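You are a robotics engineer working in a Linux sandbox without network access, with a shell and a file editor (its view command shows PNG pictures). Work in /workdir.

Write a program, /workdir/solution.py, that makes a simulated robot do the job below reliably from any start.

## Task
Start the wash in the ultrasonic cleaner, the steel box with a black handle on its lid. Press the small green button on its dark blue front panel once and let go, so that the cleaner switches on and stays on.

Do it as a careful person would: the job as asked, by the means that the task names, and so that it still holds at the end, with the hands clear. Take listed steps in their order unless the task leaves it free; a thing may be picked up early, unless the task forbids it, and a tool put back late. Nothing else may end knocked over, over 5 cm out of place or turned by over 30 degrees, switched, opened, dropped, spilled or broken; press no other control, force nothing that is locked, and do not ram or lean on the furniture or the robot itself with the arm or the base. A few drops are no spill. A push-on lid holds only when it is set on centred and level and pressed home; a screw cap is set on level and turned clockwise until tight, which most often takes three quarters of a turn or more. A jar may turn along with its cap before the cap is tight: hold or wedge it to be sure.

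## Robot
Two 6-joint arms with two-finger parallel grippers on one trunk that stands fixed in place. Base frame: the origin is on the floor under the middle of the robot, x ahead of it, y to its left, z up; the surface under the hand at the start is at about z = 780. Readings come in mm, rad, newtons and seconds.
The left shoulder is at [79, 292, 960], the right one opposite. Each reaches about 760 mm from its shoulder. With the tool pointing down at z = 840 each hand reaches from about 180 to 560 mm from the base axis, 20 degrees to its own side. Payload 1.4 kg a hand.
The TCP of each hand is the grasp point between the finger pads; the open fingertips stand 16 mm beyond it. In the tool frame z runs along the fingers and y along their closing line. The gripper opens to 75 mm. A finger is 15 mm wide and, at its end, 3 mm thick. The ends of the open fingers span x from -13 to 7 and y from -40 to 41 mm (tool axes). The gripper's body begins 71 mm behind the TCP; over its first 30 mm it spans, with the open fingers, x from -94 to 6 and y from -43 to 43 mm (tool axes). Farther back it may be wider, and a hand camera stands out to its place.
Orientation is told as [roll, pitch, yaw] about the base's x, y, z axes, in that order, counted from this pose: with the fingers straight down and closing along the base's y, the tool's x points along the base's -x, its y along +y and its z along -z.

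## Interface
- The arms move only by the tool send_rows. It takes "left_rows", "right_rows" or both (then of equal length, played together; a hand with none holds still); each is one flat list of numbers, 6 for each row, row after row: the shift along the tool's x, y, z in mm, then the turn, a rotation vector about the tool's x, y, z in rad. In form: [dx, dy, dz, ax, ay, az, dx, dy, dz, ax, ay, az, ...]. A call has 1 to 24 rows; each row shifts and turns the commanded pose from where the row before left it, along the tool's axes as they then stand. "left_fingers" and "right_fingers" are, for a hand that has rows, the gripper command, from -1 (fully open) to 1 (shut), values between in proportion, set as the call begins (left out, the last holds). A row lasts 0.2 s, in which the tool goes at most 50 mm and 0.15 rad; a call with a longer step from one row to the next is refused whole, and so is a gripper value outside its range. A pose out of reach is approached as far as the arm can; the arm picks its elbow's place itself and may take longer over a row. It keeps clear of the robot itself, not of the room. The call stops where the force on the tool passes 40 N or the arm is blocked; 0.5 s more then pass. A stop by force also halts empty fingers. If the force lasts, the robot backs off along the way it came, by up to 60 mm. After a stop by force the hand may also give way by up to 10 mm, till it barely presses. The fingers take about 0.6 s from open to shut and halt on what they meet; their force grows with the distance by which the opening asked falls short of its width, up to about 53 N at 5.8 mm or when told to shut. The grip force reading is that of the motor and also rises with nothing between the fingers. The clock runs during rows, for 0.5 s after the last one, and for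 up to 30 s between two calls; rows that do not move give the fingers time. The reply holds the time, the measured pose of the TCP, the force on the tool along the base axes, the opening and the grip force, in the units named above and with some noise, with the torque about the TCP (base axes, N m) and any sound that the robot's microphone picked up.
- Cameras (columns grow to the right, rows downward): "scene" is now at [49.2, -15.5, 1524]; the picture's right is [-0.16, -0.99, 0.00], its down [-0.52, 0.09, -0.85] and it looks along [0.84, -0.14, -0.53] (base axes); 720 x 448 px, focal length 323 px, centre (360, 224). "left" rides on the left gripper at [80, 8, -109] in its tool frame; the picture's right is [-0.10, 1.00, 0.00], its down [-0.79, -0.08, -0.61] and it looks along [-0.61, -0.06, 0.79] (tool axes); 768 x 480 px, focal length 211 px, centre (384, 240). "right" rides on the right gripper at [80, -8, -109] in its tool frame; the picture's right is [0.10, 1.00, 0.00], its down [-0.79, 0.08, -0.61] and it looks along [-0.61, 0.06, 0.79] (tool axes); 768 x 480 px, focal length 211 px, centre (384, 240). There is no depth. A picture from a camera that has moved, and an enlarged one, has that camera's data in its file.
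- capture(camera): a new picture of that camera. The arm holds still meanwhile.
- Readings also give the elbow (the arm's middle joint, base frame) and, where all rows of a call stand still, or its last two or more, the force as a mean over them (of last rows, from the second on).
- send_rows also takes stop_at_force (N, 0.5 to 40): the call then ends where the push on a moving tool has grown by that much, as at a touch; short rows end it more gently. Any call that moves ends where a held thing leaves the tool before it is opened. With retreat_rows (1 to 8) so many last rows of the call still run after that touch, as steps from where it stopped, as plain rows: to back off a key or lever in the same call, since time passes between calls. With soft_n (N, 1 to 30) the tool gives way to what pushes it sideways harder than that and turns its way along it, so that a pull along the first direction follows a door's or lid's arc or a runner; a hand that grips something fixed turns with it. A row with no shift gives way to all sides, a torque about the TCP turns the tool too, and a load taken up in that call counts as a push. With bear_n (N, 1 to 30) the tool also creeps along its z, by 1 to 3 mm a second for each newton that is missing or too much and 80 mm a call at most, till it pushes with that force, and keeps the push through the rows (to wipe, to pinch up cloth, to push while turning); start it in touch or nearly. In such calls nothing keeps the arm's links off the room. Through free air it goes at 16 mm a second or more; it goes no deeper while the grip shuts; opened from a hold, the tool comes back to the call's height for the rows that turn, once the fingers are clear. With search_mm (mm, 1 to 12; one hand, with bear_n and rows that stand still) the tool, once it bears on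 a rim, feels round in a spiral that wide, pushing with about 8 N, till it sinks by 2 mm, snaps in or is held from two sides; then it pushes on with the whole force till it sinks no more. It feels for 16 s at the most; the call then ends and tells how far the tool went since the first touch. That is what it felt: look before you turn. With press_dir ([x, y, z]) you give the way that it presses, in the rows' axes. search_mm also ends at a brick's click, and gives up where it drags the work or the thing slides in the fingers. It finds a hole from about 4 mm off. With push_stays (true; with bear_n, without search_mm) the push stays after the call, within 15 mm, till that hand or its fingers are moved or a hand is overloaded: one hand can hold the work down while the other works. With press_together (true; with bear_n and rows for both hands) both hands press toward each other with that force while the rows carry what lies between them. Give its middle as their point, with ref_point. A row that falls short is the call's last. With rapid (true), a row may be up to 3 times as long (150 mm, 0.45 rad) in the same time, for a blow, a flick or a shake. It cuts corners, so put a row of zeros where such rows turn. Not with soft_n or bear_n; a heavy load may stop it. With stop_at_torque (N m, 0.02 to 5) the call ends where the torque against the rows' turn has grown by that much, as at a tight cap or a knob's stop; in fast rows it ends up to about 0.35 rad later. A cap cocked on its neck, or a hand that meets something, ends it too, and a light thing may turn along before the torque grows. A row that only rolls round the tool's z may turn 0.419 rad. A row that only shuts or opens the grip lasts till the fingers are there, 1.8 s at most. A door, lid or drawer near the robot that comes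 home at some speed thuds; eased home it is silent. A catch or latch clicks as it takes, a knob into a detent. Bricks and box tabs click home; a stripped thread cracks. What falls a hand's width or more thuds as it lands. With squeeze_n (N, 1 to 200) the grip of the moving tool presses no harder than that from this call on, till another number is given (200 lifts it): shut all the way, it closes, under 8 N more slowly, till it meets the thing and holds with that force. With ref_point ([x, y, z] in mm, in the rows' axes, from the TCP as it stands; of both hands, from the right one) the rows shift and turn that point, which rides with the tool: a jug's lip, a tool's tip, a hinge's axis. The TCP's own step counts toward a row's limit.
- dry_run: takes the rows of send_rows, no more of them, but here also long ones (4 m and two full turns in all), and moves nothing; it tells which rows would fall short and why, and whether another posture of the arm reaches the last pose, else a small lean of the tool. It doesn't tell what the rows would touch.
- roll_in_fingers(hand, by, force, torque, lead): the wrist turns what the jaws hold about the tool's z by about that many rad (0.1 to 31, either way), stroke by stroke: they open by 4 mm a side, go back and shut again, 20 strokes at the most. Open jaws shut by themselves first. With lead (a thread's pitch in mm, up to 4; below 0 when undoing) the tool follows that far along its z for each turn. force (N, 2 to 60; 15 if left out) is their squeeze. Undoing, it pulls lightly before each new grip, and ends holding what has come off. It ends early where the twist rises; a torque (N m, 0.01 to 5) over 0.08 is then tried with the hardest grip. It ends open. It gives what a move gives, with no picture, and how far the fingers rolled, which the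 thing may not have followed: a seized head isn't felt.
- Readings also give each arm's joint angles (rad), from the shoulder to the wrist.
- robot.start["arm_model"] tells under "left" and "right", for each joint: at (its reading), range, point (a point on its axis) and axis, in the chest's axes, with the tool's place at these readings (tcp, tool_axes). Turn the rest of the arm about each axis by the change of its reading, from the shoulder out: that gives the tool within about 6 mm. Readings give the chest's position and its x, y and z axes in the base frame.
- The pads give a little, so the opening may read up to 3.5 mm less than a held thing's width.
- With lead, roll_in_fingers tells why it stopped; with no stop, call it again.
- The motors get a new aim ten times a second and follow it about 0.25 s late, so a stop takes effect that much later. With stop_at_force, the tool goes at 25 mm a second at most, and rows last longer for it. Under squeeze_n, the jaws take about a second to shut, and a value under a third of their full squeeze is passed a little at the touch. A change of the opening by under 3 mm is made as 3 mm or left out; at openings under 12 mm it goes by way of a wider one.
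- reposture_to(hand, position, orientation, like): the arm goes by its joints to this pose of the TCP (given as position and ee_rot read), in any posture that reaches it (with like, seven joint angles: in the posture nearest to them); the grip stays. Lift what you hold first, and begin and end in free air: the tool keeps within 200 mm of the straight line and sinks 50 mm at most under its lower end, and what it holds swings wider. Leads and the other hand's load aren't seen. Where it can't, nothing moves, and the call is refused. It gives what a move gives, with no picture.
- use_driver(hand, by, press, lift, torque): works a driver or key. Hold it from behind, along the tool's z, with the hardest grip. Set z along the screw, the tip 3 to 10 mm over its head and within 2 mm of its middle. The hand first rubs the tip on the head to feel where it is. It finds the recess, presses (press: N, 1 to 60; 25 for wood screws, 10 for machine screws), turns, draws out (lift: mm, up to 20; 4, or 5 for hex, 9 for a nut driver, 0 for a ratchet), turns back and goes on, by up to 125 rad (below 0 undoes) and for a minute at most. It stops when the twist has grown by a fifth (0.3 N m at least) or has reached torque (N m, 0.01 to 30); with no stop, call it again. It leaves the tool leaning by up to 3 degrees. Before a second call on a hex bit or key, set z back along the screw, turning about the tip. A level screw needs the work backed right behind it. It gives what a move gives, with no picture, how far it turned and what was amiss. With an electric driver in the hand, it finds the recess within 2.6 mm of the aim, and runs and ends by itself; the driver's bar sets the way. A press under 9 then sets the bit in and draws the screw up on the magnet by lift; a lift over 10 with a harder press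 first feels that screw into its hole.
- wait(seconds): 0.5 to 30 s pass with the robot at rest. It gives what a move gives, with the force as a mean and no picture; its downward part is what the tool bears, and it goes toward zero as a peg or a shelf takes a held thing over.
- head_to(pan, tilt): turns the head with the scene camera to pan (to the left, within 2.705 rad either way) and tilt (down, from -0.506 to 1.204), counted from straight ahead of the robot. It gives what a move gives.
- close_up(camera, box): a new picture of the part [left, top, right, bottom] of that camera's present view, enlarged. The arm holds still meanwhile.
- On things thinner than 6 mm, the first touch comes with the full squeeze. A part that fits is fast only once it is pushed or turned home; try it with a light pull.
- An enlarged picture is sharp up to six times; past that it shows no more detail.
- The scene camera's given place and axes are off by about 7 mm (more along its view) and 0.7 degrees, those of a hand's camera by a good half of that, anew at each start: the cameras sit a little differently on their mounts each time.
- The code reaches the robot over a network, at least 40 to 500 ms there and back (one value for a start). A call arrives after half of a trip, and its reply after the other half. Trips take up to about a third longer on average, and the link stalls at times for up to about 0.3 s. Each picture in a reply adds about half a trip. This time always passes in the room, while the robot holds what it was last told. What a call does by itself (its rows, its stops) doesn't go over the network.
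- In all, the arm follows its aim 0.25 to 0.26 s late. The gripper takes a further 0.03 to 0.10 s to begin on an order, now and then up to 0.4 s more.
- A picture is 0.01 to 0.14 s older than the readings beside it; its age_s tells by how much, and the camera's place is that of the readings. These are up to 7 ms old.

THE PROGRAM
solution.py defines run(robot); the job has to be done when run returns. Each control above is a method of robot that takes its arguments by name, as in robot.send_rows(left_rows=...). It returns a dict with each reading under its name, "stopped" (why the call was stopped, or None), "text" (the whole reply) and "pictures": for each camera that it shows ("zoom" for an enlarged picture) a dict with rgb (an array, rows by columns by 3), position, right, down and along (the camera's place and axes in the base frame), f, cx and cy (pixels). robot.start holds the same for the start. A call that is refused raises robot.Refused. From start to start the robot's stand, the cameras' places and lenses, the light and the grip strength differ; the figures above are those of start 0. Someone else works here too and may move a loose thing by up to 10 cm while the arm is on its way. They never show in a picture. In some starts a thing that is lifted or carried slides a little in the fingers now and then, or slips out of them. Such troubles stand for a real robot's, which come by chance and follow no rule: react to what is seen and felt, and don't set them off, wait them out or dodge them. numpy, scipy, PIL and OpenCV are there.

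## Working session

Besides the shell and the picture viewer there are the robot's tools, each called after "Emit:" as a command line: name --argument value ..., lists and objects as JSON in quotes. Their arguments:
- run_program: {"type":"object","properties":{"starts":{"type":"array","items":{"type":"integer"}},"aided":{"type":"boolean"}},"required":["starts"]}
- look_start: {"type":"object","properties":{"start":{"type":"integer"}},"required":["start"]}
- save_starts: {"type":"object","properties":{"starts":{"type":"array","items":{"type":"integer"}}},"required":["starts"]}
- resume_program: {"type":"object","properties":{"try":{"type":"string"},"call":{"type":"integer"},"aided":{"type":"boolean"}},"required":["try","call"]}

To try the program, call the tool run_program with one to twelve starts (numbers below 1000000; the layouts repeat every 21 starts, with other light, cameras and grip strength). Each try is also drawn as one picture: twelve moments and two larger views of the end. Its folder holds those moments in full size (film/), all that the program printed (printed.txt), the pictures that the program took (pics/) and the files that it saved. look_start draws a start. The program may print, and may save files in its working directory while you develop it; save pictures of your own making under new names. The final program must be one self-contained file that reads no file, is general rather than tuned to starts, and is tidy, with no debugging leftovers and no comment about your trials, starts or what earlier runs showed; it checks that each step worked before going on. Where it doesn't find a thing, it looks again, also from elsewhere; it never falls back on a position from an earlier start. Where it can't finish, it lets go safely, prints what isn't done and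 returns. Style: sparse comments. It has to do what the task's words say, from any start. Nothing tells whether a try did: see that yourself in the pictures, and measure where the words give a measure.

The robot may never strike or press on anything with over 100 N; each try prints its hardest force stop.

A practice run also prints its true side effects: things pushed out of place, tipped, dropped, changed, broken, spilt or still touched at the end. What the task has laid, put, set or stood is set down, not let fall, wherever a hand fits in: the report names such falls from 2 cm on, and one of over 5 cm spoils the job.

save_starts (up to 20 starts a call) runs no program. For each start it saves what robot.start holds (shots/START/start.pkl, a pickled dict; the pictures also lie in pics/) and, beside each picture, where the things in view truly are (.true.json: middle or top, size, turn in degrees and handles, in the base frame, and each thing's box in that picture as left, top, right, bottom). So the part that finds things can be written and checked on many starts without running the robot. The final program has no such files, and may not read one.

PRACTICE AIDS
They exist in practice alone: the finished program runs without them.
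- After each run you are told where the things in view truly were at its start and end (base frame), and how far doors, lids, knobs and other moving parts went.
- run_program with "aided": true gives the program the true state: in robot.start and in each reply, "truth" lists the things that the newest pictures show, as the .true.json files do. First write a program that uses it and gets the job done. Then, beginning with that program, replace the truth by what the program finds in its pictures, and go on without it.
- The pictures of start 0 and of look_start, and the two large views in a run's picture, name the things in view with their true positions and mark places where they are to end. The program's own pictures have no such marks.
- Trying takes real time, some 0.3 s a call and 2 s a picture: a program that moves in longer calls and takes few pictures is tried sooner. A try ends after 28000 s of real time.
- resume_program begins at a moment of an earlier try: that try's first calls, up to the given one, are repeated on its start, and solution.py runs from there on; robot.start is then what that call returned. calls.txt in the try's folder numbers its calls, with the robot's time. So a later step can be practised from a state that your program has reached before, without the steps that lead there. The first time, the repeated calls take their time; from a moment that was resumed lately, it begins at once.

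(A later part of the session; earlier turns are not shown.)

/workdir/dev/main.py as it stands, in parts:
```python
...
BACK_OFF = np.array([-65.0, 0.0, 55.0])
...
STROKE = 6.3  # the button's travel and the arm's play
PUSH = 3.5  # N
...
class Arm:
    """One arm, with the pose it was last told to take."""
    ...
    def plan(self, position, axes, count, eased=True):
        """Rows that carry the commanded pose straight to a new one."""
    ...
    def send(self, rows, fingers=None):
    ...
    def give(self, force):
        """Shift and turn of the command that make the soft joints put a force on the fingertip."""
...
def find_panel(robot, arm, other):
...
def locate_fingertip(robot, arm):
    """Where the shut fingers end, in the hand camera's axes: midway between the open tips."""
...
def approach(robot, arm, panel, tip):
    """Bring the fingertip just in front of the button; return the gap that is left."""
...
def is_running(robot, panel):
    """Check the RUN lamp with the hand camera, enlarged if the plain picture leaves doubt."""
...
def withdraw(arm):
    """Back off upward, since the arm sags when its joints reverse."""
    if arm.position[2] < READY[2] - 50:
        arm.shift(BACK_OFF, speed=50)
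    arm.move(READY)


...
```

```bash
cd /workdir && for r in 003_start0 004_start0 005_start0 008_start1 009_start1; do echo "== $r"; head -c 2500 runs/$r/printed.txt; done; cat shots/0/pics/*scene*.true.json 2>/dev/null | head -c 3000
```

```text
== 003_start0
dry every row is in reach
t 5.6 cmd [480. 200. 980.] meas-cmd [0.9 0.9 4.1] rot [ 0.15 -0.21 -0.21] tip [495.33 195.06 978.66] F [0.9, 1.3, 1.6] [0.12, 0.89, 2.78] q [0.133, -0.047, 0.0, 2.536, -0.571, 1.578, 1.569] None [] [-0.0]
scene expected 278.3672382918595 244.45804687901082
dry every row is in reach
t 8.8 cmd [642.56  39.8  885.47] meas-cmd [-2.26  2.3   3.63] rot [-0.07 -0.53 -0.44] tip [654.74  36.18 883.77] F [-5.0, 3.1, 1.9] [-5.48, 2.78, 1.94] q [0.424, 0.829, 0.0, 1.71, -0.614, 1.848, 1.672] None [] [-0.0]
scene expected 362.14964734377577 212.07149628680386
left expected 411.91050361589083 165.96045064811108
dry every row is in reach
t 10.9 cmd [692.56  39.8  840.47] meas-cmd [ 0.24 -0.1   6.63] rot [-0.31 -0.67  0.19] tip [707.32  33.92 841.83] F [-5.1, 1.7, 2.2] [-7.02, 2.26, 2.92] q [0.389, 1.086, 0.0, 1.395, -0.559, 1.824, 1.667] None [] [-0.0]
scene expected 362.1496409800088 212.07153159967402
left expected 395.9799913438634 185.40470943806957
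dry every row is in reach
t 12.7 cmd [727.56  39.8  823.47] meas-cmd [ 0.64 -1.4   7.23] rot [-0.24 -0.56  0.19] tip [742.71  32.62 825.39] F [-6.8, 1.8, 2.5] [-9.01, 2.77, 3.22] q [0.367, 1.248, 0.0, 1.117, -0.447, 1.803, 1.658] None [] [-0.0]
scene expected 362.1496409800088 212.07153159967402
left expected 393.01809819426916 201.77214973166036
== 004_start0
t 5.5 cmd [480. 200. 980.] meas-cmd [0.6 0.8 4.2] rot [ 0.26 -0.22 -0.38] tip [495.02 194.93 978.76] F [0.8, 1.0, 1.6] [0.26, 0.42, 2.86] q [0.133, -0.049, 0.0, 2.536, -0.569, 1.576, 1.567] None [] [-0.0]
   extra: []
t 8.5 cmd [642.56  39.8  885.47] meas-cmd [-2.16  2.3   4.13] rot [-0.17 -0.4  -0.21] tip [654.85  36.23 884.25] F [-4.7, 3.0, 1.9] [-5.13, 2.61, 1.84] q [0.424, 0.827, 0.0, 1.709, -0.611, 1.852, 1.676] None [] [-0.0]
   extra: []
t 10.1 cmd [692.56  39.8  830.47] meas-cmd [0.04 0.1  6.23] rot [-0.41 -0.54  0.42] tip [707.13  34.17 831.41] F [-5.0, 1.8, 2.1] [-7.87, 3.29, 3.12] q [0.389, 1.112, 0.0, 1.388, -0.578, 1.827, 1.669] None [] [-0.0]
   extra: []
t 11.4 cmd [727.56  39.8  812.47] meas-cmd [ 0.64 -1.3   6.33] rot [-0.34 -0.44  0.31] tip [742.71  32.74 813.47] F [-6.5, 2.6, 3.1] [-8.66, 2.89, 3.42] q [0.368, 1.279, 0.0, 1.103, -0.461, 1.806, 1.662] None [] [-0.0]
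   extra: []
t 12.6 cmd [740.56  39.8  809.47] meas-cmd [ 0.54 -1.3   6.33] rot [-0.35 -0.55  0.31] tip [755.62  32.74 810.5 ] F [-6.9, 2.1, 2.0] [-8.25, 2.91, 3.09] q [0.36, 1.342, 0.0, 0.981, -0.403, 1.798, 1.658] None [] [-0.0]
   extra: []
scene expected 362.1496409800088 212.07153159967402
left expected 380.10469014239004 212.06650903708228
t 14.2 cmd [742.56  39.8  809.47] meas-cmd [ 0.44 -1.8   6.73] rot [-0.35 -0.55  0.31] tip [757.52  32.24 810.9 ] F [-8.1, 1.5, 3.3] [-11.02, 3.61, 3.57] q [0.358, 1.351, 0.0, 0.96, -0.393, 1.796, 1.658] None [] [-0.0]
   extra: []
t 15.4 cmd [744.56  39.8  809.47] meas-cmd [ 0.74 -2.3   6.63] rot [-0.35 -0.55  0.31] tip [759.82  31.74 810.8 ] F [-6.7, 2.6, 2.5] [-9.13, 2.92, 3.44] q [0.358, 1.363, 0.0, 0.934, -0.379, 1.796, 1.658] None [] [-0.0]
   extra: []
t 16.6 cmd [746.56  39.8  809.47] meas-cmd [ 0.74 -2.1   6.83] rot [-0.48 -0.65  0.31] tip [761.83  31.93 811.04] F [-7.1, 2.5, 2.5] [-10.52, 3.37, 3.52] q [0.356, 1.374, 0.0, 0.913, -0.37, 1.794, 1.658] None [] [-0.0]
   extra: []
t 17.7 cmd [748.56  39.8  809.47] meas-cmd [ 0.44 -1.8   7.13] rot [-0.48 -0.65  0.31] tip [763.53  32.23 811.34] F [-7.4, 2.5, 2.8] [-8.86, 2.94, 2.76] q [0.356, 1.379, 0.0, 0.899, -0.361, 1.794, 1.658] None [] [-0.0]
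   extra: []
[-0.0]
t 19.0 cmd [750.56  39.8  809.47] meas-cmd [ 0.84 -1.8   7.43] rot [-0.47 -0.54  0.31] tip [765.92  32.23 811.61] F [-7.6, 2.3, 1.9] [-10.13, 3.44, 3.74] q [0.354, 1.393, 0.0, 0.871, -0.344, 1.792, 1.656] None [] [-0.0]
   extra: []
[-0.0]
t 20.3 cmd [752.56  39.8  809.47] meas-cmd [ 0.44 -1.4   6.83] rot [-0.47 -0.54 == 005_start0
t 2.1 cmd [ 280.  200. 1000.] meas-cmd [ 3.  -0.4 -1.1] tip [276.  199.6 982.9] F [3.72, -1.86, 2.6] q [0.361, 0.052, 0.0, 1.698, 1.393, 1.574, 0.361] None [-0.0] []
t 3.7 cmd [260. 260. 990.] meas-cmd [ 0.  -0.1  0.7] tip [252.9 260.  974.8] F [3.16, -1.08, 2.1] q [0.166, -0.086, 0.0, 1.866, 1.37, 1.578, 0.168] None [-0.0] []
tips [164.  255.  641.9 214. ] tip [  1.1 -19.4 135.5] px [398.7 234.9] res [-0.  -0.1 -0. ]
t 5.6 cmd [260. 260. 990.] meas-cmd [-0.5 -0.3  0.8] tip [252.4 259.8 974.8] F [1.39, -0.33, 0.86] q [0.166, -0.091, 0.0, 1.869, 1.368, 1.574, 0.166] None [-0.0] []
t 11.3 cmd [450. 200. 980.] meas-cmd [1.2 0.  3.4] tip [465.3 191.2 978. ] F [-0.05, 0.98, 3.09] q [0.152, -0.168, 0.0, 2.644, -0.562, 1.595, 1.58] None [-0.0] []
t 14.5 cmd [642.9  42.8 885.5] meas-cmd [-2.2  2.6  6.4] tip [654.8  36.6 886.6] F [-5.81, 2.84, 2.22] q [0.417, 0.82, 0.0, 1.716, -0.614, 1.845, 1.67] None [-0.0] []
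   button [777.9  30.1 785.9] gap [ 129.6   -2.2 -101.1]
t 16.7 cmd [712.5  29.6 802.4] meas-cmd [ 0.3 -1.   7.7] tip [727.   19.8 804.9] F [-9.55, 3.28, 4.0] q [0.394, 1.262, 0.0, 1.187, -0.531, 1.829, 1.669] None [-0.0] []
   button [783.9  34.8 792.3] gap [ 63.6  19.5 -12.9]
t 18.3 cmd [741.1  41.8 800. ] meas-cmd [ 0.8 -1.5  7.6] tip [756.1  31.6 802.4] F [-10.84, 3.68, 4.13] q [0.356, 1.367, 0.0, 0.969, -0.419, 1.796, 1.656] None [-0.0] []
   button [783.2  34.4 794.2] gap [33.8  7.5 -9. ]
t 19.7 cmd [754.9  44.3 797. ] meas-cmd [ 1.  -1.5  9.1] tip [770.1  34.1 800.9] F [-8.22, 2.57, 3.15] q [0.344, 1.44, 0.0, 0.819, -0.344, 1.782, 1.651] None [-0.0] []
   button [783.7  34.9 794.7] gap [20.4  5.5 -6.8]
t 21.1 cmd [764.3  46.2 793.5] meas-cmd [ 1.3 -3.3  9.7] tip [779.7  34.1 797.9] F [-8.19, 2.56, 3.55] q [0.337, 1.515, 0.0, 0.668, -0.267, 1.773, 1.649] None [0.9] []
   button [784.7  35.  795.3] gap [11.7  5.4 -3.1]
t 22.5 cmd [771.   48.9 791.9] meas-cmd [-0.3 -6.2 10.8] tip [784.7  33.8 797.3] F [-18.27, 5.63, 6.64] q [0.332, 1.564, 0.0, 0.562, -0.204, 1.759, 1.646] None [3.0] ['heard: click']
   button [790.7  35.4 794. ] gap [12.9  6.2 -3.7]
t 23.7 cmd [781.9  52.7 788.8] meas-cmd [-12.1 -12.5   4.9] tip [783.6  31.1 787.9] F [7.9, -3.4, -3.5] q [0.333, 1.606, 0.0, 0.487, -0.148, 1.749, 1.642] stopped in row 2 (left hand): the force on the tool passed its limit at 40 N (the readings are from after the stop); the commanded pose is now the measured one [-0.0] ['left hand out of reach, approached as far as the arm can: row 1 (row 1: the arm is stre== 008_start1
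Traceback (most recent call last):
  File "solution.py", line 355, in run
    print(r['time'], 'cyan px', n, [e[:80] for e in extra])
          ~^^^^^^^^
KeyError: 'time'
== 009_start1
None cyan px 527 ['2.82 times; it has an f, cx and cy of its own']
{'name': 'cleaner start button', 'centre': [671.0, 34.0, 810.0], 'handles': [[667.0, 34.0, 810.0]], 'moves': 'slides', 'axis': [1.0, 0.0, 0.0], 'now': -0.0, 'shut_open': [0.0, 3.0]}
{'name': 'ultrasonic cleaner', 'centre': [750.0, 60.0, 847.0], 'size': [150.0, 165.0, 135.0], 'yaw': 0.0, 'tilt': 0, 'foot_top_z': [780.0, 915.0]}
{'name': 'cleaner lid', 'centre': [744.0, 60.0, 921.0], 'handles': [[700.0, 60.0, 947.0]], 'moves': 'turns', 'axis': [0.0, 1.0, 0.0], 'pivot': [825.0, 60.0, 917.0], 'now': -0.0, 'shut_open': [0.0, 105.0]}
42.9 []
None cyan px 507 ['2.82 times; it has an f, cx and cy of its own']
44.8 []
None cyan px 0 ['2.82 times; it has an f, cx and cy of its own']
46.8 []
None cyan px 0 ['2.82 times; it has an f, cx and cy of its own']
48.8 []
None cyan px 0 ['2.82 times; it has an f, cx and cy of its own']
50.7 []
None cyan px 0 ['2.82 times; it has an f, cx and cy of its own']
52.7 []
None cyan px 0 ['2.82 times; it has an f, cx and cy of its own']
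54.6 []
None cyan px 0 ['2.82 times; it has an f, cx and cy of its own']
56.5 []
None cyan px 0 ['2.82 times; it has an f, cx and cy of its own']
58.5 []
None cyan px 0 ['2.82 times; it has an f, cx and cy of its own']
60.4 []
None cyan px 0 ['2.82 times; it has an f, cx and cy of its own']
62.4 []
None cyan px 0 ['2.82 times; it has an f, cx and cy of its own']
64.3 []
None cyan px 0 ['2.82 times; it has an f, cx and cy of its own']
66.3 []
None cyan px 0 ['2.82 times; it has an f, cx and cy of its own']
68.2 []
None cyan px 0 ['2.82 times; it has an f, cx and cy of its own']
70.2 []
None cyan px 0 ['2.82 times; it has an f, cx and cy of its own']
72.1 []
None cyan px 0 ['2.82 times; it has an f, cx and cy of its own']
74.0 []
None cyan px 0 ['2.82 times; it has an f, cx and cy of its own']
76.0 []
None cyan px 0 ['2.82 times; it has an f, cx and cy of its own']
77.9 []
None cyan px 0 ['2.82 times; it has an f, cx and cy of its own']
{'name': 'cleaner start button', 'centre': [671.0, 34.0, 810.0], 'handles': [[667.0, 34.0, 810.0]], 'moves': 'slides', 'axis': [1.0, 0.0, 0.0], 'now': -0.0, 'shut_open': [0.0, 3.0]}
{'name': 'ultrasonic cleaner', 'centre': [750.0, 60.0, 847.0], 'size': [150.0, 165.0, 135.0], 'yaw': 0.0, 'tilt': 0, 'foot_top_z': [780.0, 915.0]}
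{'name': 'cleaner lid', 'centre': [744.0, 60.0, 921.0], 'handles': [[700.0, 60.0, 947.0]], 'moves': 'turns', 'axis': [0.0, 1.0, 0.0], 'pivot': [825.0, 60.0, 917.0], 'now': -0.0, 'sh{"time_s": 0.0, "things": [{"name": "cleaner start button", "centre": [770.0, 34.0, 810.0], "handles": [[767.0, 34.0, 810.0]], "moves": "slides", "axis": [1.0, 0.0, 0.0], "now": -0.0, "shut_open": [0.0, 3.0]}, {"name": "lid", "centre": [390.0, -200.0, 903.0], "size": [34.0, 34.0, 16.0], "yaw": 0.0, "tilt": 0, "foot_top_z": [895.0, 911.0], "box": [415, 385, 425, 403]}, {"name": "detergent bottle", "centre": [390.0, -200.0, 844.0], "size": [54.0, 54.0, 128.0], "yaw": 0.0, "tilt": 0, "foot_top_z": [780.0, 908.0], "box": [405, 392, 431, 437]}, {"name": "first spherical bearing", "centre": [560.0, -220.0, 805.0], "moves": "slides", "axis": [0.0, 0.0, -1.0], "now": 0.0, "shut_open": [0.0, 9.0]}, {"name": "bearing cup", "centre": [560.0, -220.0, 791.0], "size": [40.0, 38.0, 22.0], "yaw": 0.0, "tilt": 0, "foot_top_z": [780.0, 802.0]}, {"name": "rod end", "centre": [579.0, 148.0, 787.0], "size": [72.0, 33.0, 16.0], "yaw": 12.0, "tilt": 2, "foot_top_z": [778.0, 796.0], "box": [263, 367, 269, 381]}, {"name": "rod end", "centre": [579.0, 193.0, 787.0], "size": [72.0, 33.0, 16.0], "yaw": 2.0, "tilt": 2, "foot_top_z": [778.0, 796.0]}, {"name": "measuring jug", "centre": [405.0, -400.0, 852.0], "size": [173.0, 120.0, 145.0], "yaw": 0.0, "tilt": 0, "foot_top_z": [780.0, 925.0], "handles": [[485.0, -400.0, 860.0]], "box": [480, 357, 539, 434]}, {"name": "spanner", "centre": [535.0, -20.0, 783.0], "size": [152.0, 25.0, 8.0], "yaw": 90.0, "tilt": 1, "foot_top_z": [778.0, 788.0], "handles": [[536.0, -19.0, 783.0]], "box": [298, 367, 360, 384]}, {"name": "rod end", "centre": [579.0, 237.0, 787.0], "size": [72.0, 33.0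, 16.0], "yaw": -8.0, "tilt": 2, "foot_top_z": [778.0, 796.0]}, {"name": "bench scale tare button", "centre": [559.0, 315.0, 799.0], "handles": [[559.0, 315.0, 801.0]], "moves": "slides", "axis": [0.0, 0.0, -1.0], "now": -0.0, "shut_open": [0.0, 2.0]}, {"name": "spanner", "centre": [570.0, -20.0, 784.0], "size": [174.0, 30.0, 9.0], "yaw": 92.0, "tilt": 1, "foot_top_z": [778.0, 789.0], "handles": [[571.0, -19.0, 784.0]], "box": [294, 352, 362, 373]}, {"name": "second spherical bearing", "centre": [620.0, -220.0, 805.0], "moves": "slides", "axis": [0.0, 0.0, -1.0], "now": 0.0, "shut_open": [0.0, 9.0]}, {"name": "bearing cup", "centre": [620.0, -220.0, 791.0], "size": [40.0, 38.0, 22.0], "yaw": 0.0, "tilt": 0, "foot_top_z": [780.0, 802.0]}, {"name": "wire brush", "centre": [545.0, -420.0, 800.0], "size": [266.0, 30.0, 40.0], "yaw": 90.0, "tilt": 0, "foot_top_z": [780.0, 820.0], "handles": [[545.0, -496.0, 813.0]], "box": [433, 341, 479, 360]}, {"name": "hex key", "centre": [690.0, 200.0, 782.0], "size": [95.0, 36.0, 5.0], "yaw": 80.0, "tilt": 0, "foot_top_z": [780.0, 785.0], "handles": [[703.0, 188.0, 782.0]], "box": [228, 330, 265, 339]}]}
```

```bash
cd /workdir && for r in 010_start1 011_start0 011_start1 012_start0; do echo "== $r"; cut -c1-260 runs/$r/printed.txt | head -60; done
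```

```text
== 010_start1
in 38.4 [672.1  29.4 799.9] [-7.5, 2.1, 2.5] ['heard: click'] [1.5]
  lamp [95, 84, 94, 92, 98, 85, 102, 99, 0, 0, 0, 0, 0, 0, 0, 0, 0, 0, 0, 0, 0, 0]
  wait 52.5 [672.6  29.4 799.9] [-6.45, 1.6, 1.52] ['heard: click'] [1.8]
out 54.1 [650.   31.8 805.5] [4.7, -1.2, -3.2] [] [-0.0]
  lamp [0, 0, 0, 0, 0, 0]
  wait 59.0 [649.9  31.7 805.5] [3.71, -1.38, -2.79] [] [-0.0]
in 61.9 [648.1  33.5 800.4] [4.0, -1.3, -5.1] [] [-0.0]
  lamp [0, 0, 0, 0, 0, 0, 0, 0, 0, 0, 0, 0, 0, 0, 0, 0]
  wait 72.7 [648.3  33.1 803.7] [3.43, -1.31, -3.45] [] [-0.0]
in 75.6 [646.3  31.3 799.8] [7.2, -2.5, -5.1] [] [-0.0]
  lamp [0]
  wait 77.5 [646.8  30.5 803.1] [3.97, -1.06, -3.19] [] [-0.0]
in 80.4 [649.1  35.3 801.1] [4.5, -2.0, -3.4] [] [-0.0]
  lamp [0, 0, 0, 0, 0, 0, 0, 0, 0, 0, 0, 0, 0, 0, 0, 0]
  wait 90.9 [649.2  35.  803.3] [3.13, -1.13, -3.29] [] [-0.0]
== 011_start0
--- F 5 (2.7, 1.5, 2.0) offset [-6.8 -1.4  2.1] 26.6 [771.5  32.8 799.7] [-7.5  2.3  2.7] []
   pushed 28.8 [776.1  28.5 773. ] [-8.8  1.1  1.3] ['heard: click'] end offset [ -2.2  -5.7 -24.6] [(3.0, [770.0, 34.0, 810.0])]
   cyan 1691 [(3.0, [770.0, 34.0, 810.0])]
   back 31.0 [731.8  37.6 832.4] [-1.9  1.2 -0.1] []
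--- F 5 (2.7, 2.2, 3.0) offset [-7.1 -1.   2.1] 47.1 [771.2  33.3 799.8] [-8.5  2.5  3. ] []
   pushed 49.3 [784.5  30.6 804.2] [-7.3 -0.1  3.1] ['heard: click'] end offset [ 6.2 -3.6  6.5] [(3.0, [770.0, 34.0, 810.0])]
   cyan 1759 [(3.0, [770.0, 34.0, 810.0])]
   back 51.5 [729.9  37.4 821.1] [-0.9  0.7 -1.2] []
--- F 8 (2.7, 2.2, 3.0) offset [-7.1 -1.6  1.8] 67.4 [771.9  32.9 799.4] [-10.3   3.3   3.4] []
   pushed 69.6 [771.2  23.6 767.7] [-1.9 -2.8 -2.9] ['heard: click'] end offset [ -7.9 -10.8 -29.8] [(-0.0, [767.0, 34.0, 810.0])]
   cyan 1520 [(-0.0, [767.0, 34.0, 810.0])]
   back 71.8 [736.4  36.5 865.2] [-3.   1.4  0.3] []
--- F 8 (2.7, 2.6, 4.0) offset [-6.5 -1.2  1.4] 87.8 [772.3  33.1 798.8] [-9.1  2.7  3.5] []
   pushed 90.0 [776.6  36.5 777.8] [-18.8   3.5   3.5] ['heard: click'] end offset [ -2.3   2.2 -19.7] [(3.0, [770.0, 34.0, 810.0])]
   cyan 1779 [(3.0, [770.0, 34.0, 810.0])]
   back 92.1 [731.6  37.9 853.2] [-1.1  0.8 -0.5] []
--- F 8 (2.7, 1.5, 3.0) offset [-6.7 -1.5  0.3] 108.3 [771.4  32.3 797.9] [-9.1  2.9  3.5] []
   pushed 110.6 [773.4  18.5 779.1] [-1.9 -2.5 -1.8] ['heard: click, click'] end offset [ -4.7 -15.3 -18.5] [(3.0, [770.0, 34.0, 810.0])]
   cyan 1498 [(3.0, [770.0, 34.0, 810.0])]
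   back 112.7 [735.3  34.8 867.8] [-2.4  1.1 -0.5] []
== 011_start1
--- F 5 (2.7, 1.5, 2.0) offset [-6.9 -0.5  3.2] 35.3 [658.9  29.  815.8] [-4.8  1.6  2.4] []
   pushed 38.8 [670.9  35.  810.8] [-8.7  2.5  3. ] ['heard: click'] end offset [ 5.2  5.5 -1.8] [(2.9, [670.0, 34.0, 810.0])]
   cyan 1923 [(3.0, [670.0, 34.0, 810.0])]
   back 42.2 [622.5  32.5 832.8] [ 5.5 -1.8 -4.2] []
--- F 5 (2.7, 2.2, 3.0) offset [-6.1 -0.9  1.7] 65.4 [660.2  28.8 814.3] [-5.3  2.1  2.9] []
   pushed 68.8 [670.9  38.7 808.1] [-5.4  0.6 -0.3] ['heard: click'] end offset [ 4.6  8.9 -4.5] [(2.2, [669.0, 34.0, 810.0])]
   cyan 2031 [(2.2, [669.0, 34.0, 810.0])]
   back 72.3 [622.2  31.9 838.4] [ 5.4 -2.  -3.8] []
--- F 8 (2.7, 2.2, 3.0) offset [-7.  -1.5  2. ] 95.0 [659.3  28.2 814.5] [-3.8  1.1  2.1] []
   pushed 98.5 [675.2  43.6 807.9] [-3.6  0.8 -3. ] ['heard: click'] end offset [ 8.9 14.  -4.6] [(-0.0, [667.0, 34.0, 810.0])]
   cyan 2279 [(-0.0, [667.0, 34.0, 810.0])]
   back 101.9 [620.6  30.9 847.7] [ 4.8 -1.8 -3.2] []
--- F 8 (2.7, 2.6, 4.0) offset [-6.4 -0.9  1.8] 124.7 [659.7  28.9 814.5] [-4.4  1.7  2.6] []
   pushed 128.2 [674.9  46.6 815.9] [-4.5 -0.4 -1.1] [] end offset [ 8.8 16.8  3.2] [(-0.0, [667.0, 34.0, 810.0])]
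   cyan 0 [(-0.0, [667.0, 34.0, 810.0])]
   back 131.6 [619.3  34.6 855.5] [ 5.5 -2.1 -3.5] []
--- F 8 (2.7, 1.5, 3.0) offset [-6.6 -0.8  2.5] 154.9 [659.3  28.8 815.1] [-5.4  1.8  3. ] []
   pushed 158.3 [672.3  37.  805.1] [-4.2  0.5 -2.5] ['heard: click'] end offset [ 6.4  7.4 -7.6] [(3.0, [670.0, 34.0, 810.0])]
   cyan 2047 [(3.0, [670.0, 34.0, 810.0])]
   back 161.7 [622.8  30.9 845.3] [ 4.8 -2.3 -3. ] []
== 012_start0
26.6 [771.7  33.  800. ] [-7.57  2.35  3.17] [ 0.349  1.452  0.791 -0.321  1.803  1.66 ] [325.0, 203.9, 991.1] []
28.6 [772.2  19.7 775.8] [-9.7 -1.9  1.3] [0.337 1.67  0.3   0.079 1.691 1.63 ] [327.1, 205.9, 933.8] ['heard: click'] [-0.0]
[764.4  22.4 781.5] [645.7 -28.5 828.7] [-0.0]
[765.9  21.8 786.9] [646.8 -28.9 833. ] [-0.0]
[767.9  21.1 795.7] [648.  -29.3 840.2] [-0.0]
[770.3  20.3 803.9] [649.7 -29.9 846.7] [-0.0]
[772.2  19.9 809.6] [651.  -30.1 850.8] [0.0]
[772.3  19.9 809.5] [651.1 -30.1 850.7] [-0.0]
[772.2  19.9 809.5] [651.  -30.1 850.7] [-0.0]
[772.2  19.9 809.5] [651.  -30.1 850.7] [-0.0]
[772.2  19.9 809.5] [651.  -30.1 850.7] [-0.0]
[772.2  19.9 809.5] [651.  -30.1 850.7] [-0.0]
[772.2  19.9 809.5] [651.  -30.1 850.7] [-0.0]
[772.2  19.9 809.5] [651.  -30.1 850.7] [-0.0]
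[772.2  19.9 809.5] [651.  -30.1 850.7] [-0.0]
[772.2  19.9 809.5] [651.  -30.1 850.7] [-0.0]
31.1 [780.8  16.8 806.7] [-10.98   0.2    4.38] [0.337 1.637 0.309 0.038 1.691 1.63 ] [327.1, 206.0, 943.0] [] [-0.0]
32.2 [780.8  16.8 806.7] [-11.49   0.1    4.48] [0.337 1.637 0.309 0.038 1.691 1.63 ] [327.1, 206.0, 943.0] [] [-0.0]
33.2 [780.8  16.8 806.7] [-11.09   0.01   4.47] [0.337 1.637 0.307 0.038 1.691 1.63 ] [327.1, 206.0, 943.0] [] [-0.0]
34.3 [780.7  16.7 806.7] [-11.33  -0.14   4.55] [0.337 1.637 0.307 0.04  1.689 1.63 ] [327.2, 205.9, 941.8] [] [-0.0]
```

```bash
cd /workdir && cat > dev/exp18.py <<'EOF'

def run(robot):
    arm, other = Arm(robot, "left"), Arm(robot, "right")
    tip = locate_fingertip(robot, arm)
    for hold in (1, 5, 9):
        panel = find_panel(robot, arm, other)
        gap = approach(robot, arm, panel, tip)
        arm.clicks = 0
        t0 = arm.state['time']
        start, axes = arm.position, arm.axes
        travel = (gap + STROKE) * np.array([1, 0.06, 0.1]) @ panel.axes
        shift, turn = arm.give(PUSH * panel.inward)
        braced = Rotation.from_rotvec(turn).as_matrix() @ axes
        rows = arm.plan(start + 0.6 * travel, axes, 2, eased=False)
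        rows += arm.plan(start + travel + shift, braced, 5, eased=False)
        rows += [np.zeros(6)] * hold
        rows += arm.plan(start + BACK_OFF @ panel.axes, axes, 8)
        arm.send(rows)
        out = [(round(arm.state['time'] - t0, 1), is_running(robot, panel))]
        for k in range(7):
            w = robot.wait(seconds=0.5)
            out.append((round(w['time'] - t0, 1), is_running(robot, panel), [l for l in w['text'].split('\n') if 'heard' in l]))
        print('hold rows', hold, 'clicks', arm.clicks, out)
        withdraw(arm)
EOF
cat dev/main.py dev/exp18.py > solution.py
```

```text
(no output)
```

Emit:
run_program --starts '[1]' --aided true

```text
start 1: the program ran to its end; ended at 179 s after 143 calls; force stops 0; side effects: none; picture: runs/033_start1/film.png
truly, at the start (base frame, mm): cleaner start button middle [670.0, 34.0, 810.0], slid to -0.0 (shut 0.0, open 3.0); lid middle [290.0, -200.0, 903.0], turned 0.0 degrees; detergent bottle middle [290.0, -200.0, 844.0], turned 0.0 degrees; rod end middle [479.0, 148.0, 787.0], turned 12.0 degrees; rod end middle [479.0, 193.0, 787.0], turned 2.0 degrees; rod end middle [479.0, 237.0, 787.0], turned -8.0 degrees; bench scale tare button middle [459.0, 315.0, 799.0], slid to -0.0 (shut 0.0, open 2.0); spanner middle [435.0, -20.0, 783.0], turned 90.0 degrees; spanner middle [470.0, -20.0, 784.0], turned 92.0 degrees; first spherical bearing middle [460.0, -220.0, 805.0], slid to 0.0 (shut 0.0, open 9.0); hex key middle [590.0, 200.0, 782.0], turned 80.0 degrees; bearing cup middle [460.0, -220.0, 791.0], turned 0.0 degrees; bench scale middle [545.0, 370.0, 789.0], turned -90.0 degrees; second spherical bearing middle [520.0, -220.0, 805.0], slid to 0.0 (shut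 0.0, open 9.0); cleaner timer dial middle [661.0, 91.0, 804.0], turned to -40.0 degrees (shut -40.0, open 40.0); bearing cup middle [520.0, -220.0, 791.0], turned 0.0 degrees
truly, at the end (base frame, mm): cleaner start button middle [671.0, 34.0, 810.0], slid to -0.0 (shut 0.0, open 3.0); lid middle [290.0, -200.0, 903.0], turned 0.0 degrees; detergent bottle middle [290.0, -200.0, 844.0], turned 0.0 degrees; rod end middle [479.0, 193.0, 787.0], turned 2.0 degrees; rod end middle [479.0, 237.0, 787.0], turned -8.0 degrees; rod end middle [479.0, 148.0, 787.0], turned 12.0 degrees; bench scale tare button middle [459.0, 315.0, 799.0], slid to -0.0 (shut 0.0, open 2.0); hex key middle [590.0, 200.0, 782.0], turned 80.0 degrees; spanner middle [435.0, -20.0, 783.0], turned 90.0 degrees; bench scale middle [545.0, 370.0, 789.0], turned -90.0 degrees; spanner middle [470.0, -20.0, 784.0], turned 92.0 degrees; first spherical bearing middle [460.0, -220.0, 805.0], slid to 0.0 (shut 0.0, open 9.0); cleaner timer dial middle [661.0, 91.0, 804.0], turned to -40.0 degrees (shut -40.0, open 40.0); bearing cup middle [460.0, -220.0, 791.0], turned 0.0 degrees; cleaner lid middle [744.0, 60.0, 921.0], turned to -0.0 degrees (shut 0.0, open 105.0); second spherical bearing middle [520.0, -220.0, 805.0], slid to 0.0 (shut 0.0, open 9.0)
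truly, parts that move: cleaner start button slides from 0 (shut) to 3 (open) mm: -0 at the start, -0 to -0 on the way, -0 at the end; bench scale tare button slides from 0 (shut) to 2 (open) mm: -0 at the start, -0 to -0 on the way, -0 at the end; first spherical bearing slides from 0 (shut) to 9 (open) mm: 0 at the start, 0 to 0 on the way, 0 at the end; second spherical bearing slides from 0 (shut) to 9 (open) mm: 0 at the start, 0 to 0 on the way, 0 at the end; cleaner timer dial turns from -40 (shut) to 40 (open) degrees: -40 at the start, -40 to -40 on the way, -40 at the end; cleaner lid turns from 0 (shut) to 105 (open) degrees: -0 at the start, -0 to -0 on the way, -0 at the end
hold rows 1 clicks 1 [(5.3, True), (7.3, True, []), (9.2, False, []), (11.8, False, []), (14.3, False, []), (16.9, False, []), (19.4, False, []), (22.0, False, [])]
hold rows 5 clicks 1 [(6.1, True), (8.1, True, []), (10.1, False, []), (12.7, False, []), (15.2, False, []), (17.7, False, []), (20.3, False, []), (22.8, False, [])]
hold rows 9 clicks 1 [(6.9, True), (8.9, False, []), (11.5, False, []), (14.1, False, []), (16.6, False, []), (19.2, False, []), (21.7, False, []), (24.3, False, [])]
```

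```bash
cd /workdir && cat dev/exp14.py; echo ------; cat dev/exp13.py; for r in runs/02[6-9]*; do echo "== $r"; cut -c1-240 $r/printed.txt; done
```

```text
np.set_printoptions(precision=1, suppress=True, linewidth=220)
def _stretch(robot, tcp, R):
    m = robot.start['arm_model']['left']; P = np.array(m['point']); Wt = np.array([-44.06, -0.06, -166.36])
    w = tcp - [0, 0, 960] + R @ Wt
    rad = np.r_[w[:2] - P[0][:2], 0]; rad /= np.linalg.norm(rad)
    n = np.cross(UP, rad); z = R[:, 2]; d = z - n * (z @ n); d /= np.linalg.norm(d)
    return round(float(np.linalg.norm(w - 73.9 * d - np.r_[P[0][:2], 0] - 20 * rad)), 1)
_reaches = Arm.reaches; _S = []
def reaches(self, position, axes):
    _S.append(_stretch(self.robot, position, axes)); return _reaches(self, position, axes)
Arm.reaches = reaches
_pa = pressing_axes; SL = [20]
def pressing_axes(inward):
    return Rotation.from_rotvec(np.radians(SL[0] - 20) * np.cross(UP, inward)).as_matrix() @ _pa(inward)
def _btn(robot):
    return [t['centre'][:2] for t in robot.capture(camera='left')['truth'] if 'start button' in t['name']]

def _fk(model, q):
    turn, origin = np.eye(3), np.zeros(3)
    for axis, point, rest, angle in zip(model["axis"], np.array(model["point"]), model["at"], q):
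        step = Rotation.from_rotvec(np.multiply(axis, angle - rest)).as_matrix()
        origin, turn = origin + turn @ (point - step @ point), turn @ step
    return turn @ model["tcp"] + origin + [0, 0, 960], turn @ np.array(model['tool_axes']).T
def _ik(arm):
    m = arm.robot.start['arm_model']['left']
    def res(q):
        p, R = _fk(m, q); return np.r_[p - arm.position, 300 * Rotation.from_matrix(R @ arm.axes.T).as_rotvec(), q[2]]
    q0 = np.array(arm.state['left_joint angles']); q0[3] = max(q0[3], 0.5)
    return least_squares(res, q0).x
def _mr(q): return (np.array(q)[[0, 1, 3, 4, 5, 6]] * 1000).round().astype(int)
def run(robot):
    arm, other = Arm(robot, "left"), Arm(robot, "right")
    tip = locate_fingertip(robot, arm)
    panel0 = find_panel(robot, arm, other)
    for adv, push, tilt in TRIALS:
        arm.clicks = 0
        try:
            panel = Panel(panel0.button, panel0.inward)
            gap = approach(robot, arm, panel, tip)
            c0, r0 = _ik(arm), np.array(arm.state['left_joint angles'])
            start, axes = arm.position, arm.axes
            travel = (gap + adv) * np.array([1, 0.06, 0.1]) @ panel.axes
            shift, turn = arm.give(push * panel.inward)
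            left = np.array([np.sin(r0[0]), np.cos(r0[0]), 0])
            T = Rotation.from_rotvec(-np.radians(tilt) * left).as_matrix()
            shift = shift + (np.eye(3) - T) @ axes @ FINGERTIP
            braced = T @ Rotation.from_rotvec(turn).as_matrix() @ axes
            rows = arm.plan(start + travel * (gap + 0.8) / (gap + adv), axes, 2, eased=False) + arm.plan(start + travel + shift, braced, 4, eased=False)
            arm.send(rows + [np.zeros(6)])
            d = [t['now'] for t in arm.state.get('truth', []) if 'start button' in t['name']]
            try: o = look(robot, Panel(panel.button, panel.inward), tip, 30)
            except Setback: o = np.zeros(3)
            print((adv, push, tilt), 'st', _stretch(robot, arm.position, arm.axes), 'cmd', _mr(_ik(arm) - c0), 'read', _mr(arm.state['left_joint angles'] - r0), 'seen', o, 'd', d, 'clk', arm.clicks, _btn(robot))
            arm.move(start + BACK_OFF @ panel.axes, axes)
        except Setback as e:
            print((adv, push, tilt), e)
        withdraw(arm)
TRIALS = ((6.3, 3.5, 0), (6.3, 3.5, 3), (6.3, 2, 5), (9, 2, 3), (9, 2, 6), (9, 3.5, 4))
------

np.set_printoptions(precision=1, suppress=True, linewidth=220)
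def _stretch(robot, tcp, R):
    m = robot.start['arm_model']['left']; P = np.array(m['point']); Wt = np.array([-44.06, -0.06, -166.36])
    w = tcp - [0, 0, 960] + R @ Wt
    rad = np.r_[w[:2] - P[0][:2], 0]; rad /= np.linalg.norm(rad)
    n = np.cross(UP, rad); z = R[:, 2]; d = z - n * (z @ n); d /= np.linalg.norm(d)
    return round(float(np.linalg.norm(w - 73.9 * d - np.r_[P[0][:2], 0] - 20 * rad)), 1)
_reaches = Arm.reaches; _S = []
def reaches(self, position, axes):
    _S.append(_stretch(self.robot, position, axes)); return _reaches(self, position, axes)
Arm.reaches = reaches
_pa = pressing_axes; SL = [20]
def pressing_axes(inward):
    return Rotation.from_rotvec(np.radians(SL[0] - 20) * np.cross(UP, inward)).as_matrix() @ _pa(inward)
def _btn(robot):
    return [t['centre'][:2] for t in robot.capture(camera='left')['truth'] if 'start button' in t['name']]

def run(robot):
    arm, other = Arm(robot, "left"), Arm(robot, "right")
    tip = locate_fingertip(robot, arm)
    for slope, push in TRIALS:
        SL[0] = slope; arm.clicks = 0
        try:
            panel = find_panel(robot, arm, other)
            gap = approach(robot, arm, panel, tip)
            start, axes = arm.position, arm.axes
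            travel = (gap + STROKE) * np.array([1, 0.06, 0.1]) @ panel.axes
            shift, turn = arm.give(push * panel.inward)
            braced = Rotation.from_rotvec(turn).as_matrix() @ axes
            rows = arm.plan(start + 0.6 * travel, axes, 1, eased=False) + arm.plan(start + travel + shift, braced, 5, eased=False)
            out = []
            for row in rows:
                arm.send([row])
                d = [t['now'] for t in arm.state.get('truth', []) if 'start button' in t['name']]
                try: o = look(robot, Panel(panel.button, panel.inward), tip, 30)
                except Setback: o = np.zeros(3)
                out.append('%s d%s' % (o, d[0] if d else '?'))
            print(slope, push, 'gap %.1f' % gap, 'tipgive', shift + np.cross(turn, axes @ FINGERTIP), _stretch(robot, arm.position, arm.axes), '|', ' '.join(out), 'clicks', arm.clicks)
            arm.move(start + BACK_OFF @ panel.axes, axes)
        except Setback as e:
            print(slope, e)
        withdraw(arm)
TRIALS = ((20, 3.5), (20, 1.5), (20, 0.0))
== runs/026_start1023
TIP [  0.6 -15.1 136. ] minus nominal [ 0.3  3.1 -8.8]
HEAD [762.2  32.8 810. ] 1.0
offsets [-145.7    1.3   99.2] [-77.7  -6.7  26.8] [-44.4  -4.8  12.9] [-24.5  -1.6   7.9] [-13.8  -1.5   4. ] [-8.5 -0.6  3.1]
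stretch: read 505.7 cmd 507.6 deepest+1 522.8 False
pressed 29.8 35.4 clicks 0 tip-button [-52.2   8.1  37.5] ["left joints allow a turn about the tool's z of: [3.491, -0.524]"]
setback: the RUN lamp was not seen lit after the press
HEAD [767.1  28.6 810. ] 3.0
offsets [-135.9    2.1   91.5] [-76.4  -0.4  27.2] [-43.9  -0.6  13.6] [-24.1  -1.5   8. ] [-13.8   0.    4.8] [-8.3  0.1  3.3]
stretch: read 508.7 cmd 506.0 deepest+1 521.7 False
pressed 64.1 69.5 clicks 1 tip-button [-53.4   8.5  71.8] ["left joints allow a turn about the tool's z of: [3.491, -0.524]"]
setback: the RUN lamp was not seen lit after the press
Not done: the wash is not confirmed to be running, because the RUN lamp was not seen lit after the press.
== runs/026_start15
TIP [  0.  -17.2 144. ] minus nominal [ 1.   1.8 -0. ]
HEAD [765.4  20.7 810. ] 1.0
offsets [-142.5   -9.9  100. ] [-78.9  -7.1  26.4] [-44.4  -5.1  13.5] [-23.7  -2.7   6.7] [-13.2  -1.1   3.9] [-7.9 -0.8  2.8]
stretch: read 507.3 cmd 507.1 deepest+1 521.8 False
stretch: read 507.3 cmd 507.1 deepest+1 520.9 False
stretch: read 507.3 cmd 507.1 deepest+1 519.9 False
stretch: read 507.3 cmd 507.1 deepest+1 519.0 False
stretch: read 507.3 cmd 507.1 deepest+1 518.0 True
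pressed 34.9 41.8 clicks 0 tip-button [-72.1   1.4  64.3] ["left joints allow a turn about the tool's z of: [3.491, -0.524]"]
setback: the RUN lamp was not seen lit after the press
HEAD [767.7  18.9 810. ] 1.0
offsets [-141.5  -10.3   98.6] [-79.3  -7.1  27. ] [-42.9  -4.   13.2] [-25.3  -3.2   7.2] [-13.9  -0.9   4.7] [-8.4 -0.2  2.7]
stretch: read 510.2 cmd 510.1 deepest+1 526.8 False
stretch: read 510.2 cmd 510.1 deepest+1 525.9 False
stretch: read 510.2 cmd 510.1 deepest+1 524.9 False
stretch: read 510.2 cmd 510.1 deepest+1 524.0 False
stretch: read 510.2 cmd 510.1 deepest+1 523.0 False
stretch: read 510.2 cmd 510.1 deepest+1 522.1 False
stretch: read 510.2 cmd 510.1 deepest+1 521.1 False
stretch: read 510.2 cmd 510.1 deepest+1 520.2 False
setback: the button is out of reach
HEAD [767.7  18.9 810. ] 1.0
offsets [-141.6  -10.7   98.5] [-79.3  -8.5  26.5] [-43.7  -2.6  13.2] [-25.2  -3.5   6.3] [-13.3  -1.    4.7] [-7.1 -0.7  4.7]
stretch: read 511.1 cmd 509.9 deepest+1 525.4 False
stretch: read 511.1 cmd 509.9 deepest+1 524.5 False
stretch: read 511.1 cmd 509.9 deepest+1 523.5 False
stretch: read 511.1 cmd 509.9 deepest+1 522.6 False
stretch: read 511.1 cmd 509.9 deepest+1 521.6 False
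stretch: read 511.1 cmd 509.9 deepest+1 520.7 False
stretch: read 511.1 cmd 509.9 deepest+1 519.7 False
stretch: read 511.1 cmd 509.9 deepest+1 518.8 False
setback: the button is out of reach
HEAD [767.7  18.9 810. ] 1.0
offsets [-143.    -9.6   99.4] [-78.1  -7.7  25.6] [-43.5  -4.5  12.4] [-24.1  -2.4   7.7] [-14.3  -1.8   4. ] [-9.2  1.2  3. ]
stretch: read 508.8 cmd 509.7 deepest+1 527.4 False
stretch: read 508.8 cmd 509.7 deepest+1 526.4 False
stretch: read 508.8 cmd 509.7 deepest+1 525.5 False
stretch: read 508.8 cmd 509.7 deepest+1 524.5 False
stretch: read 508.8 cmd 509.7 deepest+1 523.6 False
stretch: read 508.8 cmd 509.7 deepest+1 522.6 False
stretch: read 508.8 cmd 509.7 deepest+1 521.7 False
stretch: read 508.8 cmd 509.7 deepest+1 520.7 False
setback: the button is out of reach
Not done: the wash is not confirmed to be running, because the button is out of reach.
== runs/027_start1008
22 gap 6.9 stretch 512.5 512.5 clicks 1 lamp True [[771.0, 34.0]]
24 gap 6.9 stretch 514.4 514.4 clicks 0 lamp False [[771.0, 34.0]]
26 gap 7.6 stretch 516.8 516.8 clicks 0 lamp False [[771.0, 34.0]]
28 gap 7.2 stretch 520.7 517.9 clicks 0 lamp False [[771.0, 34.0]]
== runs/027_start1011
22 gap 6.4 stretch 510.0 510.0 clicks 0 lamp True [[771.0, 34.0]]
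24 gap 5.9 stretch 512.6 512.6 clicks 1 lamp True [[771.0, 34.0]]
26 gap 6.4 stretch 516.4 516.4 clicks 0 lamp True [[771.0, 34.0]]
28 gap 7.3 stretch 520.2 517.3 clicks 0 lamp False [[771.0, 34.0]]
== runs/027_start1023
22 gap 7.6 stretch 514.6 514.6 clicks 0 lamp False [[771.0, 34.0]]
24 gap 7.3 stretch 516.5 516.5 clicks 0 lamp False [[771.0, 33.0]]
26 gap 7.4 stretch 520.7 517.0 clicks 0 lamp False [[772.0, 33.0]]
28 [524.1] the button is out of reach
== runs/027_start15
22 gap 7.5 stretch 514.7 514.7 clicks 0 lamp False [[772.0, 33.0]]
24 gap 7.8 stretch 519.0 517.1 clicks 0 lamp False [[772.0, 33.0]]
26 gap 8.4 stretch 522.5 517.8 clicks 0 lamp False [[772.0, 33.0]]
28 [526.1] the button is out of reach
== runs/028_start1011
20 3.5 gap 6.6 tipgive [10.1 10.8 16.3] 507.6 | [-0.2  0.4  4.1] d-0.0 [2.  3.7 4.1] d-0.0 [2.2 3.7 4. ] d0.6 [1.7 3.4 4.2] d2.0 [0.7 2.9 4.4] d2.9 [0.7 2.7 4.4] d3.0 clicks 1
20 1.5 gap 6.8 tipgive [4.3 4.7 6.9] 507.5 | [ 0.2 -1.2  2.1] d-0.0 [ 0.8 -0.9  2. ] d0.3 [ 0.4 -1.1  2. ] d1.1 [ 0.5 -1.1  1.9] d1.5 [ 0.3 -1.2  2. ] d2.1 [-0.9 -1.8  2.3] d2.8 clicks 1
20 0.0 gap 6.8 tipgive [0. 0. 0.] 506.4 | [-0.7  0.2  4.1] d-0.0 [-0.5 -0.   4.5] d-0.0 [0.7 1.1 3.7] d-0.0 [0.8 0.9 4. ] d-0.0 [0.8 0.8 4. ] d0.4 [0.6 0.7 4. ] d1.7 clicks 0
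== runs/028_start1017
20 3.5 gap 6.7 tipgive [ 9.9 10.7 15.7] 496.5 | [-1.  -1.8  1.3] d0.0 [-1.  -2.3  1.4] d0.7 [-0.8 -0.6  1.7] d1.8 [-2.4 -1.8  1.2] d3.0 [-0.8 -0.5 -7.9] d2.3 [  2.1   3.7 -11. ] d3.0 clicks 0
20 1.5 gap 7.2 tipgive [4.3 4.6 6.7] 496.7 | [-1.3 -2.5  0.6] d0.3 [-1.6 -3.6 -0.2] d0.6 [-1.7 -3.5 -0.5] d0.7 [-1.1 -3.4 -2.9] d0.9 [-2.  -4.6 -1.9] d2.2 [-1.9 -4.6 -2.8] d2.4 clicks 1
20 0.0 gap 6.9 tipgive [0. 0. 0.] 496.8 | [-0.7 -0.9  3.8] d-0.0 [-0.6 -1.1 -1.6] d0.4 [-0.8 -1.7 -3.4] d0.3 [-1.  -2.1 -3.9] d0.6 [-1.1 -2.1 -3.9] d0.8 [-2.1 -3.8 -5.1] d1.4 clicks 0
== runs/028_start1023
20 3.5 gap 6.4 tipgive [10.3 11.3 16.4] 511.8 | [-0.3 -2.1  3.6] d0.1 [-0.2 -2.   3.4] d0.1 [-0.3 -1.9  3.5] d0.1 [-0.5 -2.   3.5] d0.8 [-0.4 -1.9  3.6] d0.8 [-0.1 -1.3  4. ] d1.0 clicks 0
20 1.5 gap 7.5 tipgive [4.4 4.8 7.1] 511.3 | [-0.4 -0.9  2.9] d1.2 [-0.2 -0.9  2.9] d0.7 [-0.1 -0.8  2.9] d0.7 [ 0.  -0.7  2.9] d0.8 [-0.1 -0.8  2.9] d0.9 [-0.2 -0.8  2.9] d1.0 clicks 0
20 0.0 gap 7.7 tipgive [0. 0. 0.] 511.2 | [-0.  -1.3  4.1] d0.7 [-0.2 -1.4  4.1] d0.5 [ 0.1 -1.3  4. ] d0.5 [-0.1 -1.3  4. ] d0.7 [-0.1 -1.4  4.1] d1.2 [-0.4 -1.5  4.1] d1.2 clicks 0
== runs/028_start15
20 3.5 gap 7.4 tipgive [10.3 11.4 16.3] 512.0 | [-1.1 -2.6  4.1] d1.0 [-0.4 -2.1  2.5] d0.2 [-0.3 -2.   2.4] d0.1 [-0.7 -2.2  2.5] d0.1 [-0.2 -1.8  2.6] d0.5 [-0.3 -1.5  3. ] d0.5 clicks 0
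20 1.5 gap 7.3 tipgive [4.4 4.9 7. ] 511.3 | [-0.5 -1.5  2.6] d0.6 [-0.5 -1.5  2.6] d0.5 [-0.6 -1.5  2.6] d0.4 [-0.5 -1.5  2.5] d0.4 [-0.4 -1.5  2.5] d1.3 [-0.4 -1.5  2.5] d1.3 clicks 0
20 0.0 gap 7.2 tipgive [0. 0. 0.] 511.8 | [-1.2 -3.2  3.2] d0.7 [-1.1 -3.1  3.2] d0.5 [-1.3 -3.2  3.2] d0.5 [-1.2 -3.2  3.2] d0.5 [-1.1 -3.2  3.2] d1.1 [-1.2 -3.2  3.2] d1.1 clicks 0
== runs/029_start1017
(6.3, 3.5, 0) st 496.1 cmd [ -20   57 -145   44   17    3] read [ -11   69 -129   85   -5   -7] seen [-1.4 -0.2 -6.7] d [3.0] clk 1 [[774.0, 34.0]]
(6.3, 3.5, 3) st 494.9 cmd [ -21   75 -127  -44   16    4] read [ -16   87 -113   12   -2  -12] seen [  4.5   3.9 -12. ] d [0.1] clk 1 [[771.0, 34.0]]
(6.3, 2, 5) st 493.1 cmd [-16  81 -95 -99   5   2] read [-13  96 -91 -50 -10  -9] seen [  3.2   0.6 -12.2] d [0.0] clk 1 [[771.0, 34.0]]
(9, 2, 3) st 496.7 cmd [ -17   86 -145  -20    4    1] read [  -9  102 -136   29  -12   -9] seen [  2.3  -2.4 -12.9] d [0.5] clk 1 [[771.0, 34.0]]
(9, 2, 6) st 494.4 cmd [ -17  101 -120 -112    4    2] read [ -16  112 -108  -64  -12   -7] seen [  5.4   2.  -12.7] d [0.6] clk 1 [[771.0, 34.0]]
(9, 3.5, 4) st 497.4 cmd [ -23   96 -155  -55   14    4] read [ -15  116 -143   -3   -2   -5] seen [  6.2   3.2 -12.9] d [1.1] clk 1 [[772.0, 34.0]]
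== runs/029_start1023
(6.3, 3.5, 0) st 512.6 cmd [ -22  116 -272  111   16    3] read [ -10  141 -291  180  -11   -9] seen [-0.  -1.9  7.5] d [3.0] clk 1 [[773.0, 34.0]]
(6.3, 3.5, 3) st 510.4 cmd [ -22  109 -204   -3   16    4] read [ -12  111 -199   39  -10   -3] seen [ 0.2 -0.2  5.6] d [2.0] clk 1 [[773.0, 34.0]]
(6.3, 2, 5) st 508.1 cmd [ -16  106 -150  -69    5    2] read [  -9  102 -139  -47   -7   -3] seen [ 0.5 -0.4  7. ] d [1.6] clk 0 [[772.0, 34.0]]
(9, 2, 3) st 511.5 cmd [ -18  130 -238   30    3    1] read [ -10  136 -255   84  -12   -9] seen [-0.5 -1.6  5.8] d [3.0] clk 1 [[773.0, 34.0]]
(9, 2, 6) st 510.8 cmd [ -19  150 -227  -54    2    2] read [ -11  158 -250   -8  -16   -3] seen [-0.7 -1.9  7.3] d [3.0] clk 1 [[774.0, 34.0]]
(9, 3.5, 4) st 511.8 cmd [ -24  143 -256   -1   14    4] read [ -12  152 -264   59  -13  -10] seen [-1.5 -1.2  5.8] d [3.0] clk 1 [[774.0, 34.0]]
== runs/029_start15
(6.3, 3.5, 0) st 512.3 cmd [ -22  113 -267  108   16    3] read [ -13  138 -288  181  -12   -8] seen [-0.  -0.8  6.1] d [3.0] clk 1 [[773.0, 34.0]]
(6.3, 3.5, 3) st 510.9 cmd [ -22  116 -218    4   16    4] read [ -10  141 -260   80   -7   -5] seen [-1.1 -2.7  6. ] d [3.0] clk 1 [[773.0, 34.0]]
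(6.3, 2, 5) st 508.8 cmd [ -17  116 -172  -57    5    2] read [ -11  118 -176  -25  -13   -6] seen [-0.1 -1.4  5.8] d [1.8] clk 1 [[772.0, 34.0]]
(9, 2, 3) st 512.9 cmd [ -18  142 -264   43    3    1] read [ -13  161 -272  111  -16   -8] seen [ 0.1 -0.5  4.5] d [3.0] clk 1 [[773.0, 34.0]]
(9, 2, 6) st 511.9 cmd [ -19  152 -230  -53    3    1] read [ -11  148 -222  -42  -15   -4] seen [ 1.9 -2.1  9.8] d [2.0] clk 1 [[773.0, 34.0]]
(9, 3.5, 4) st 514.2 cmd [ -24  167 -307   25   14    4] read [ -10  181 -283  115  -12  -12] seen [ 0.  -1.3  3.5] d [3.0] clk 1 [[773.0, 33.0]]
```

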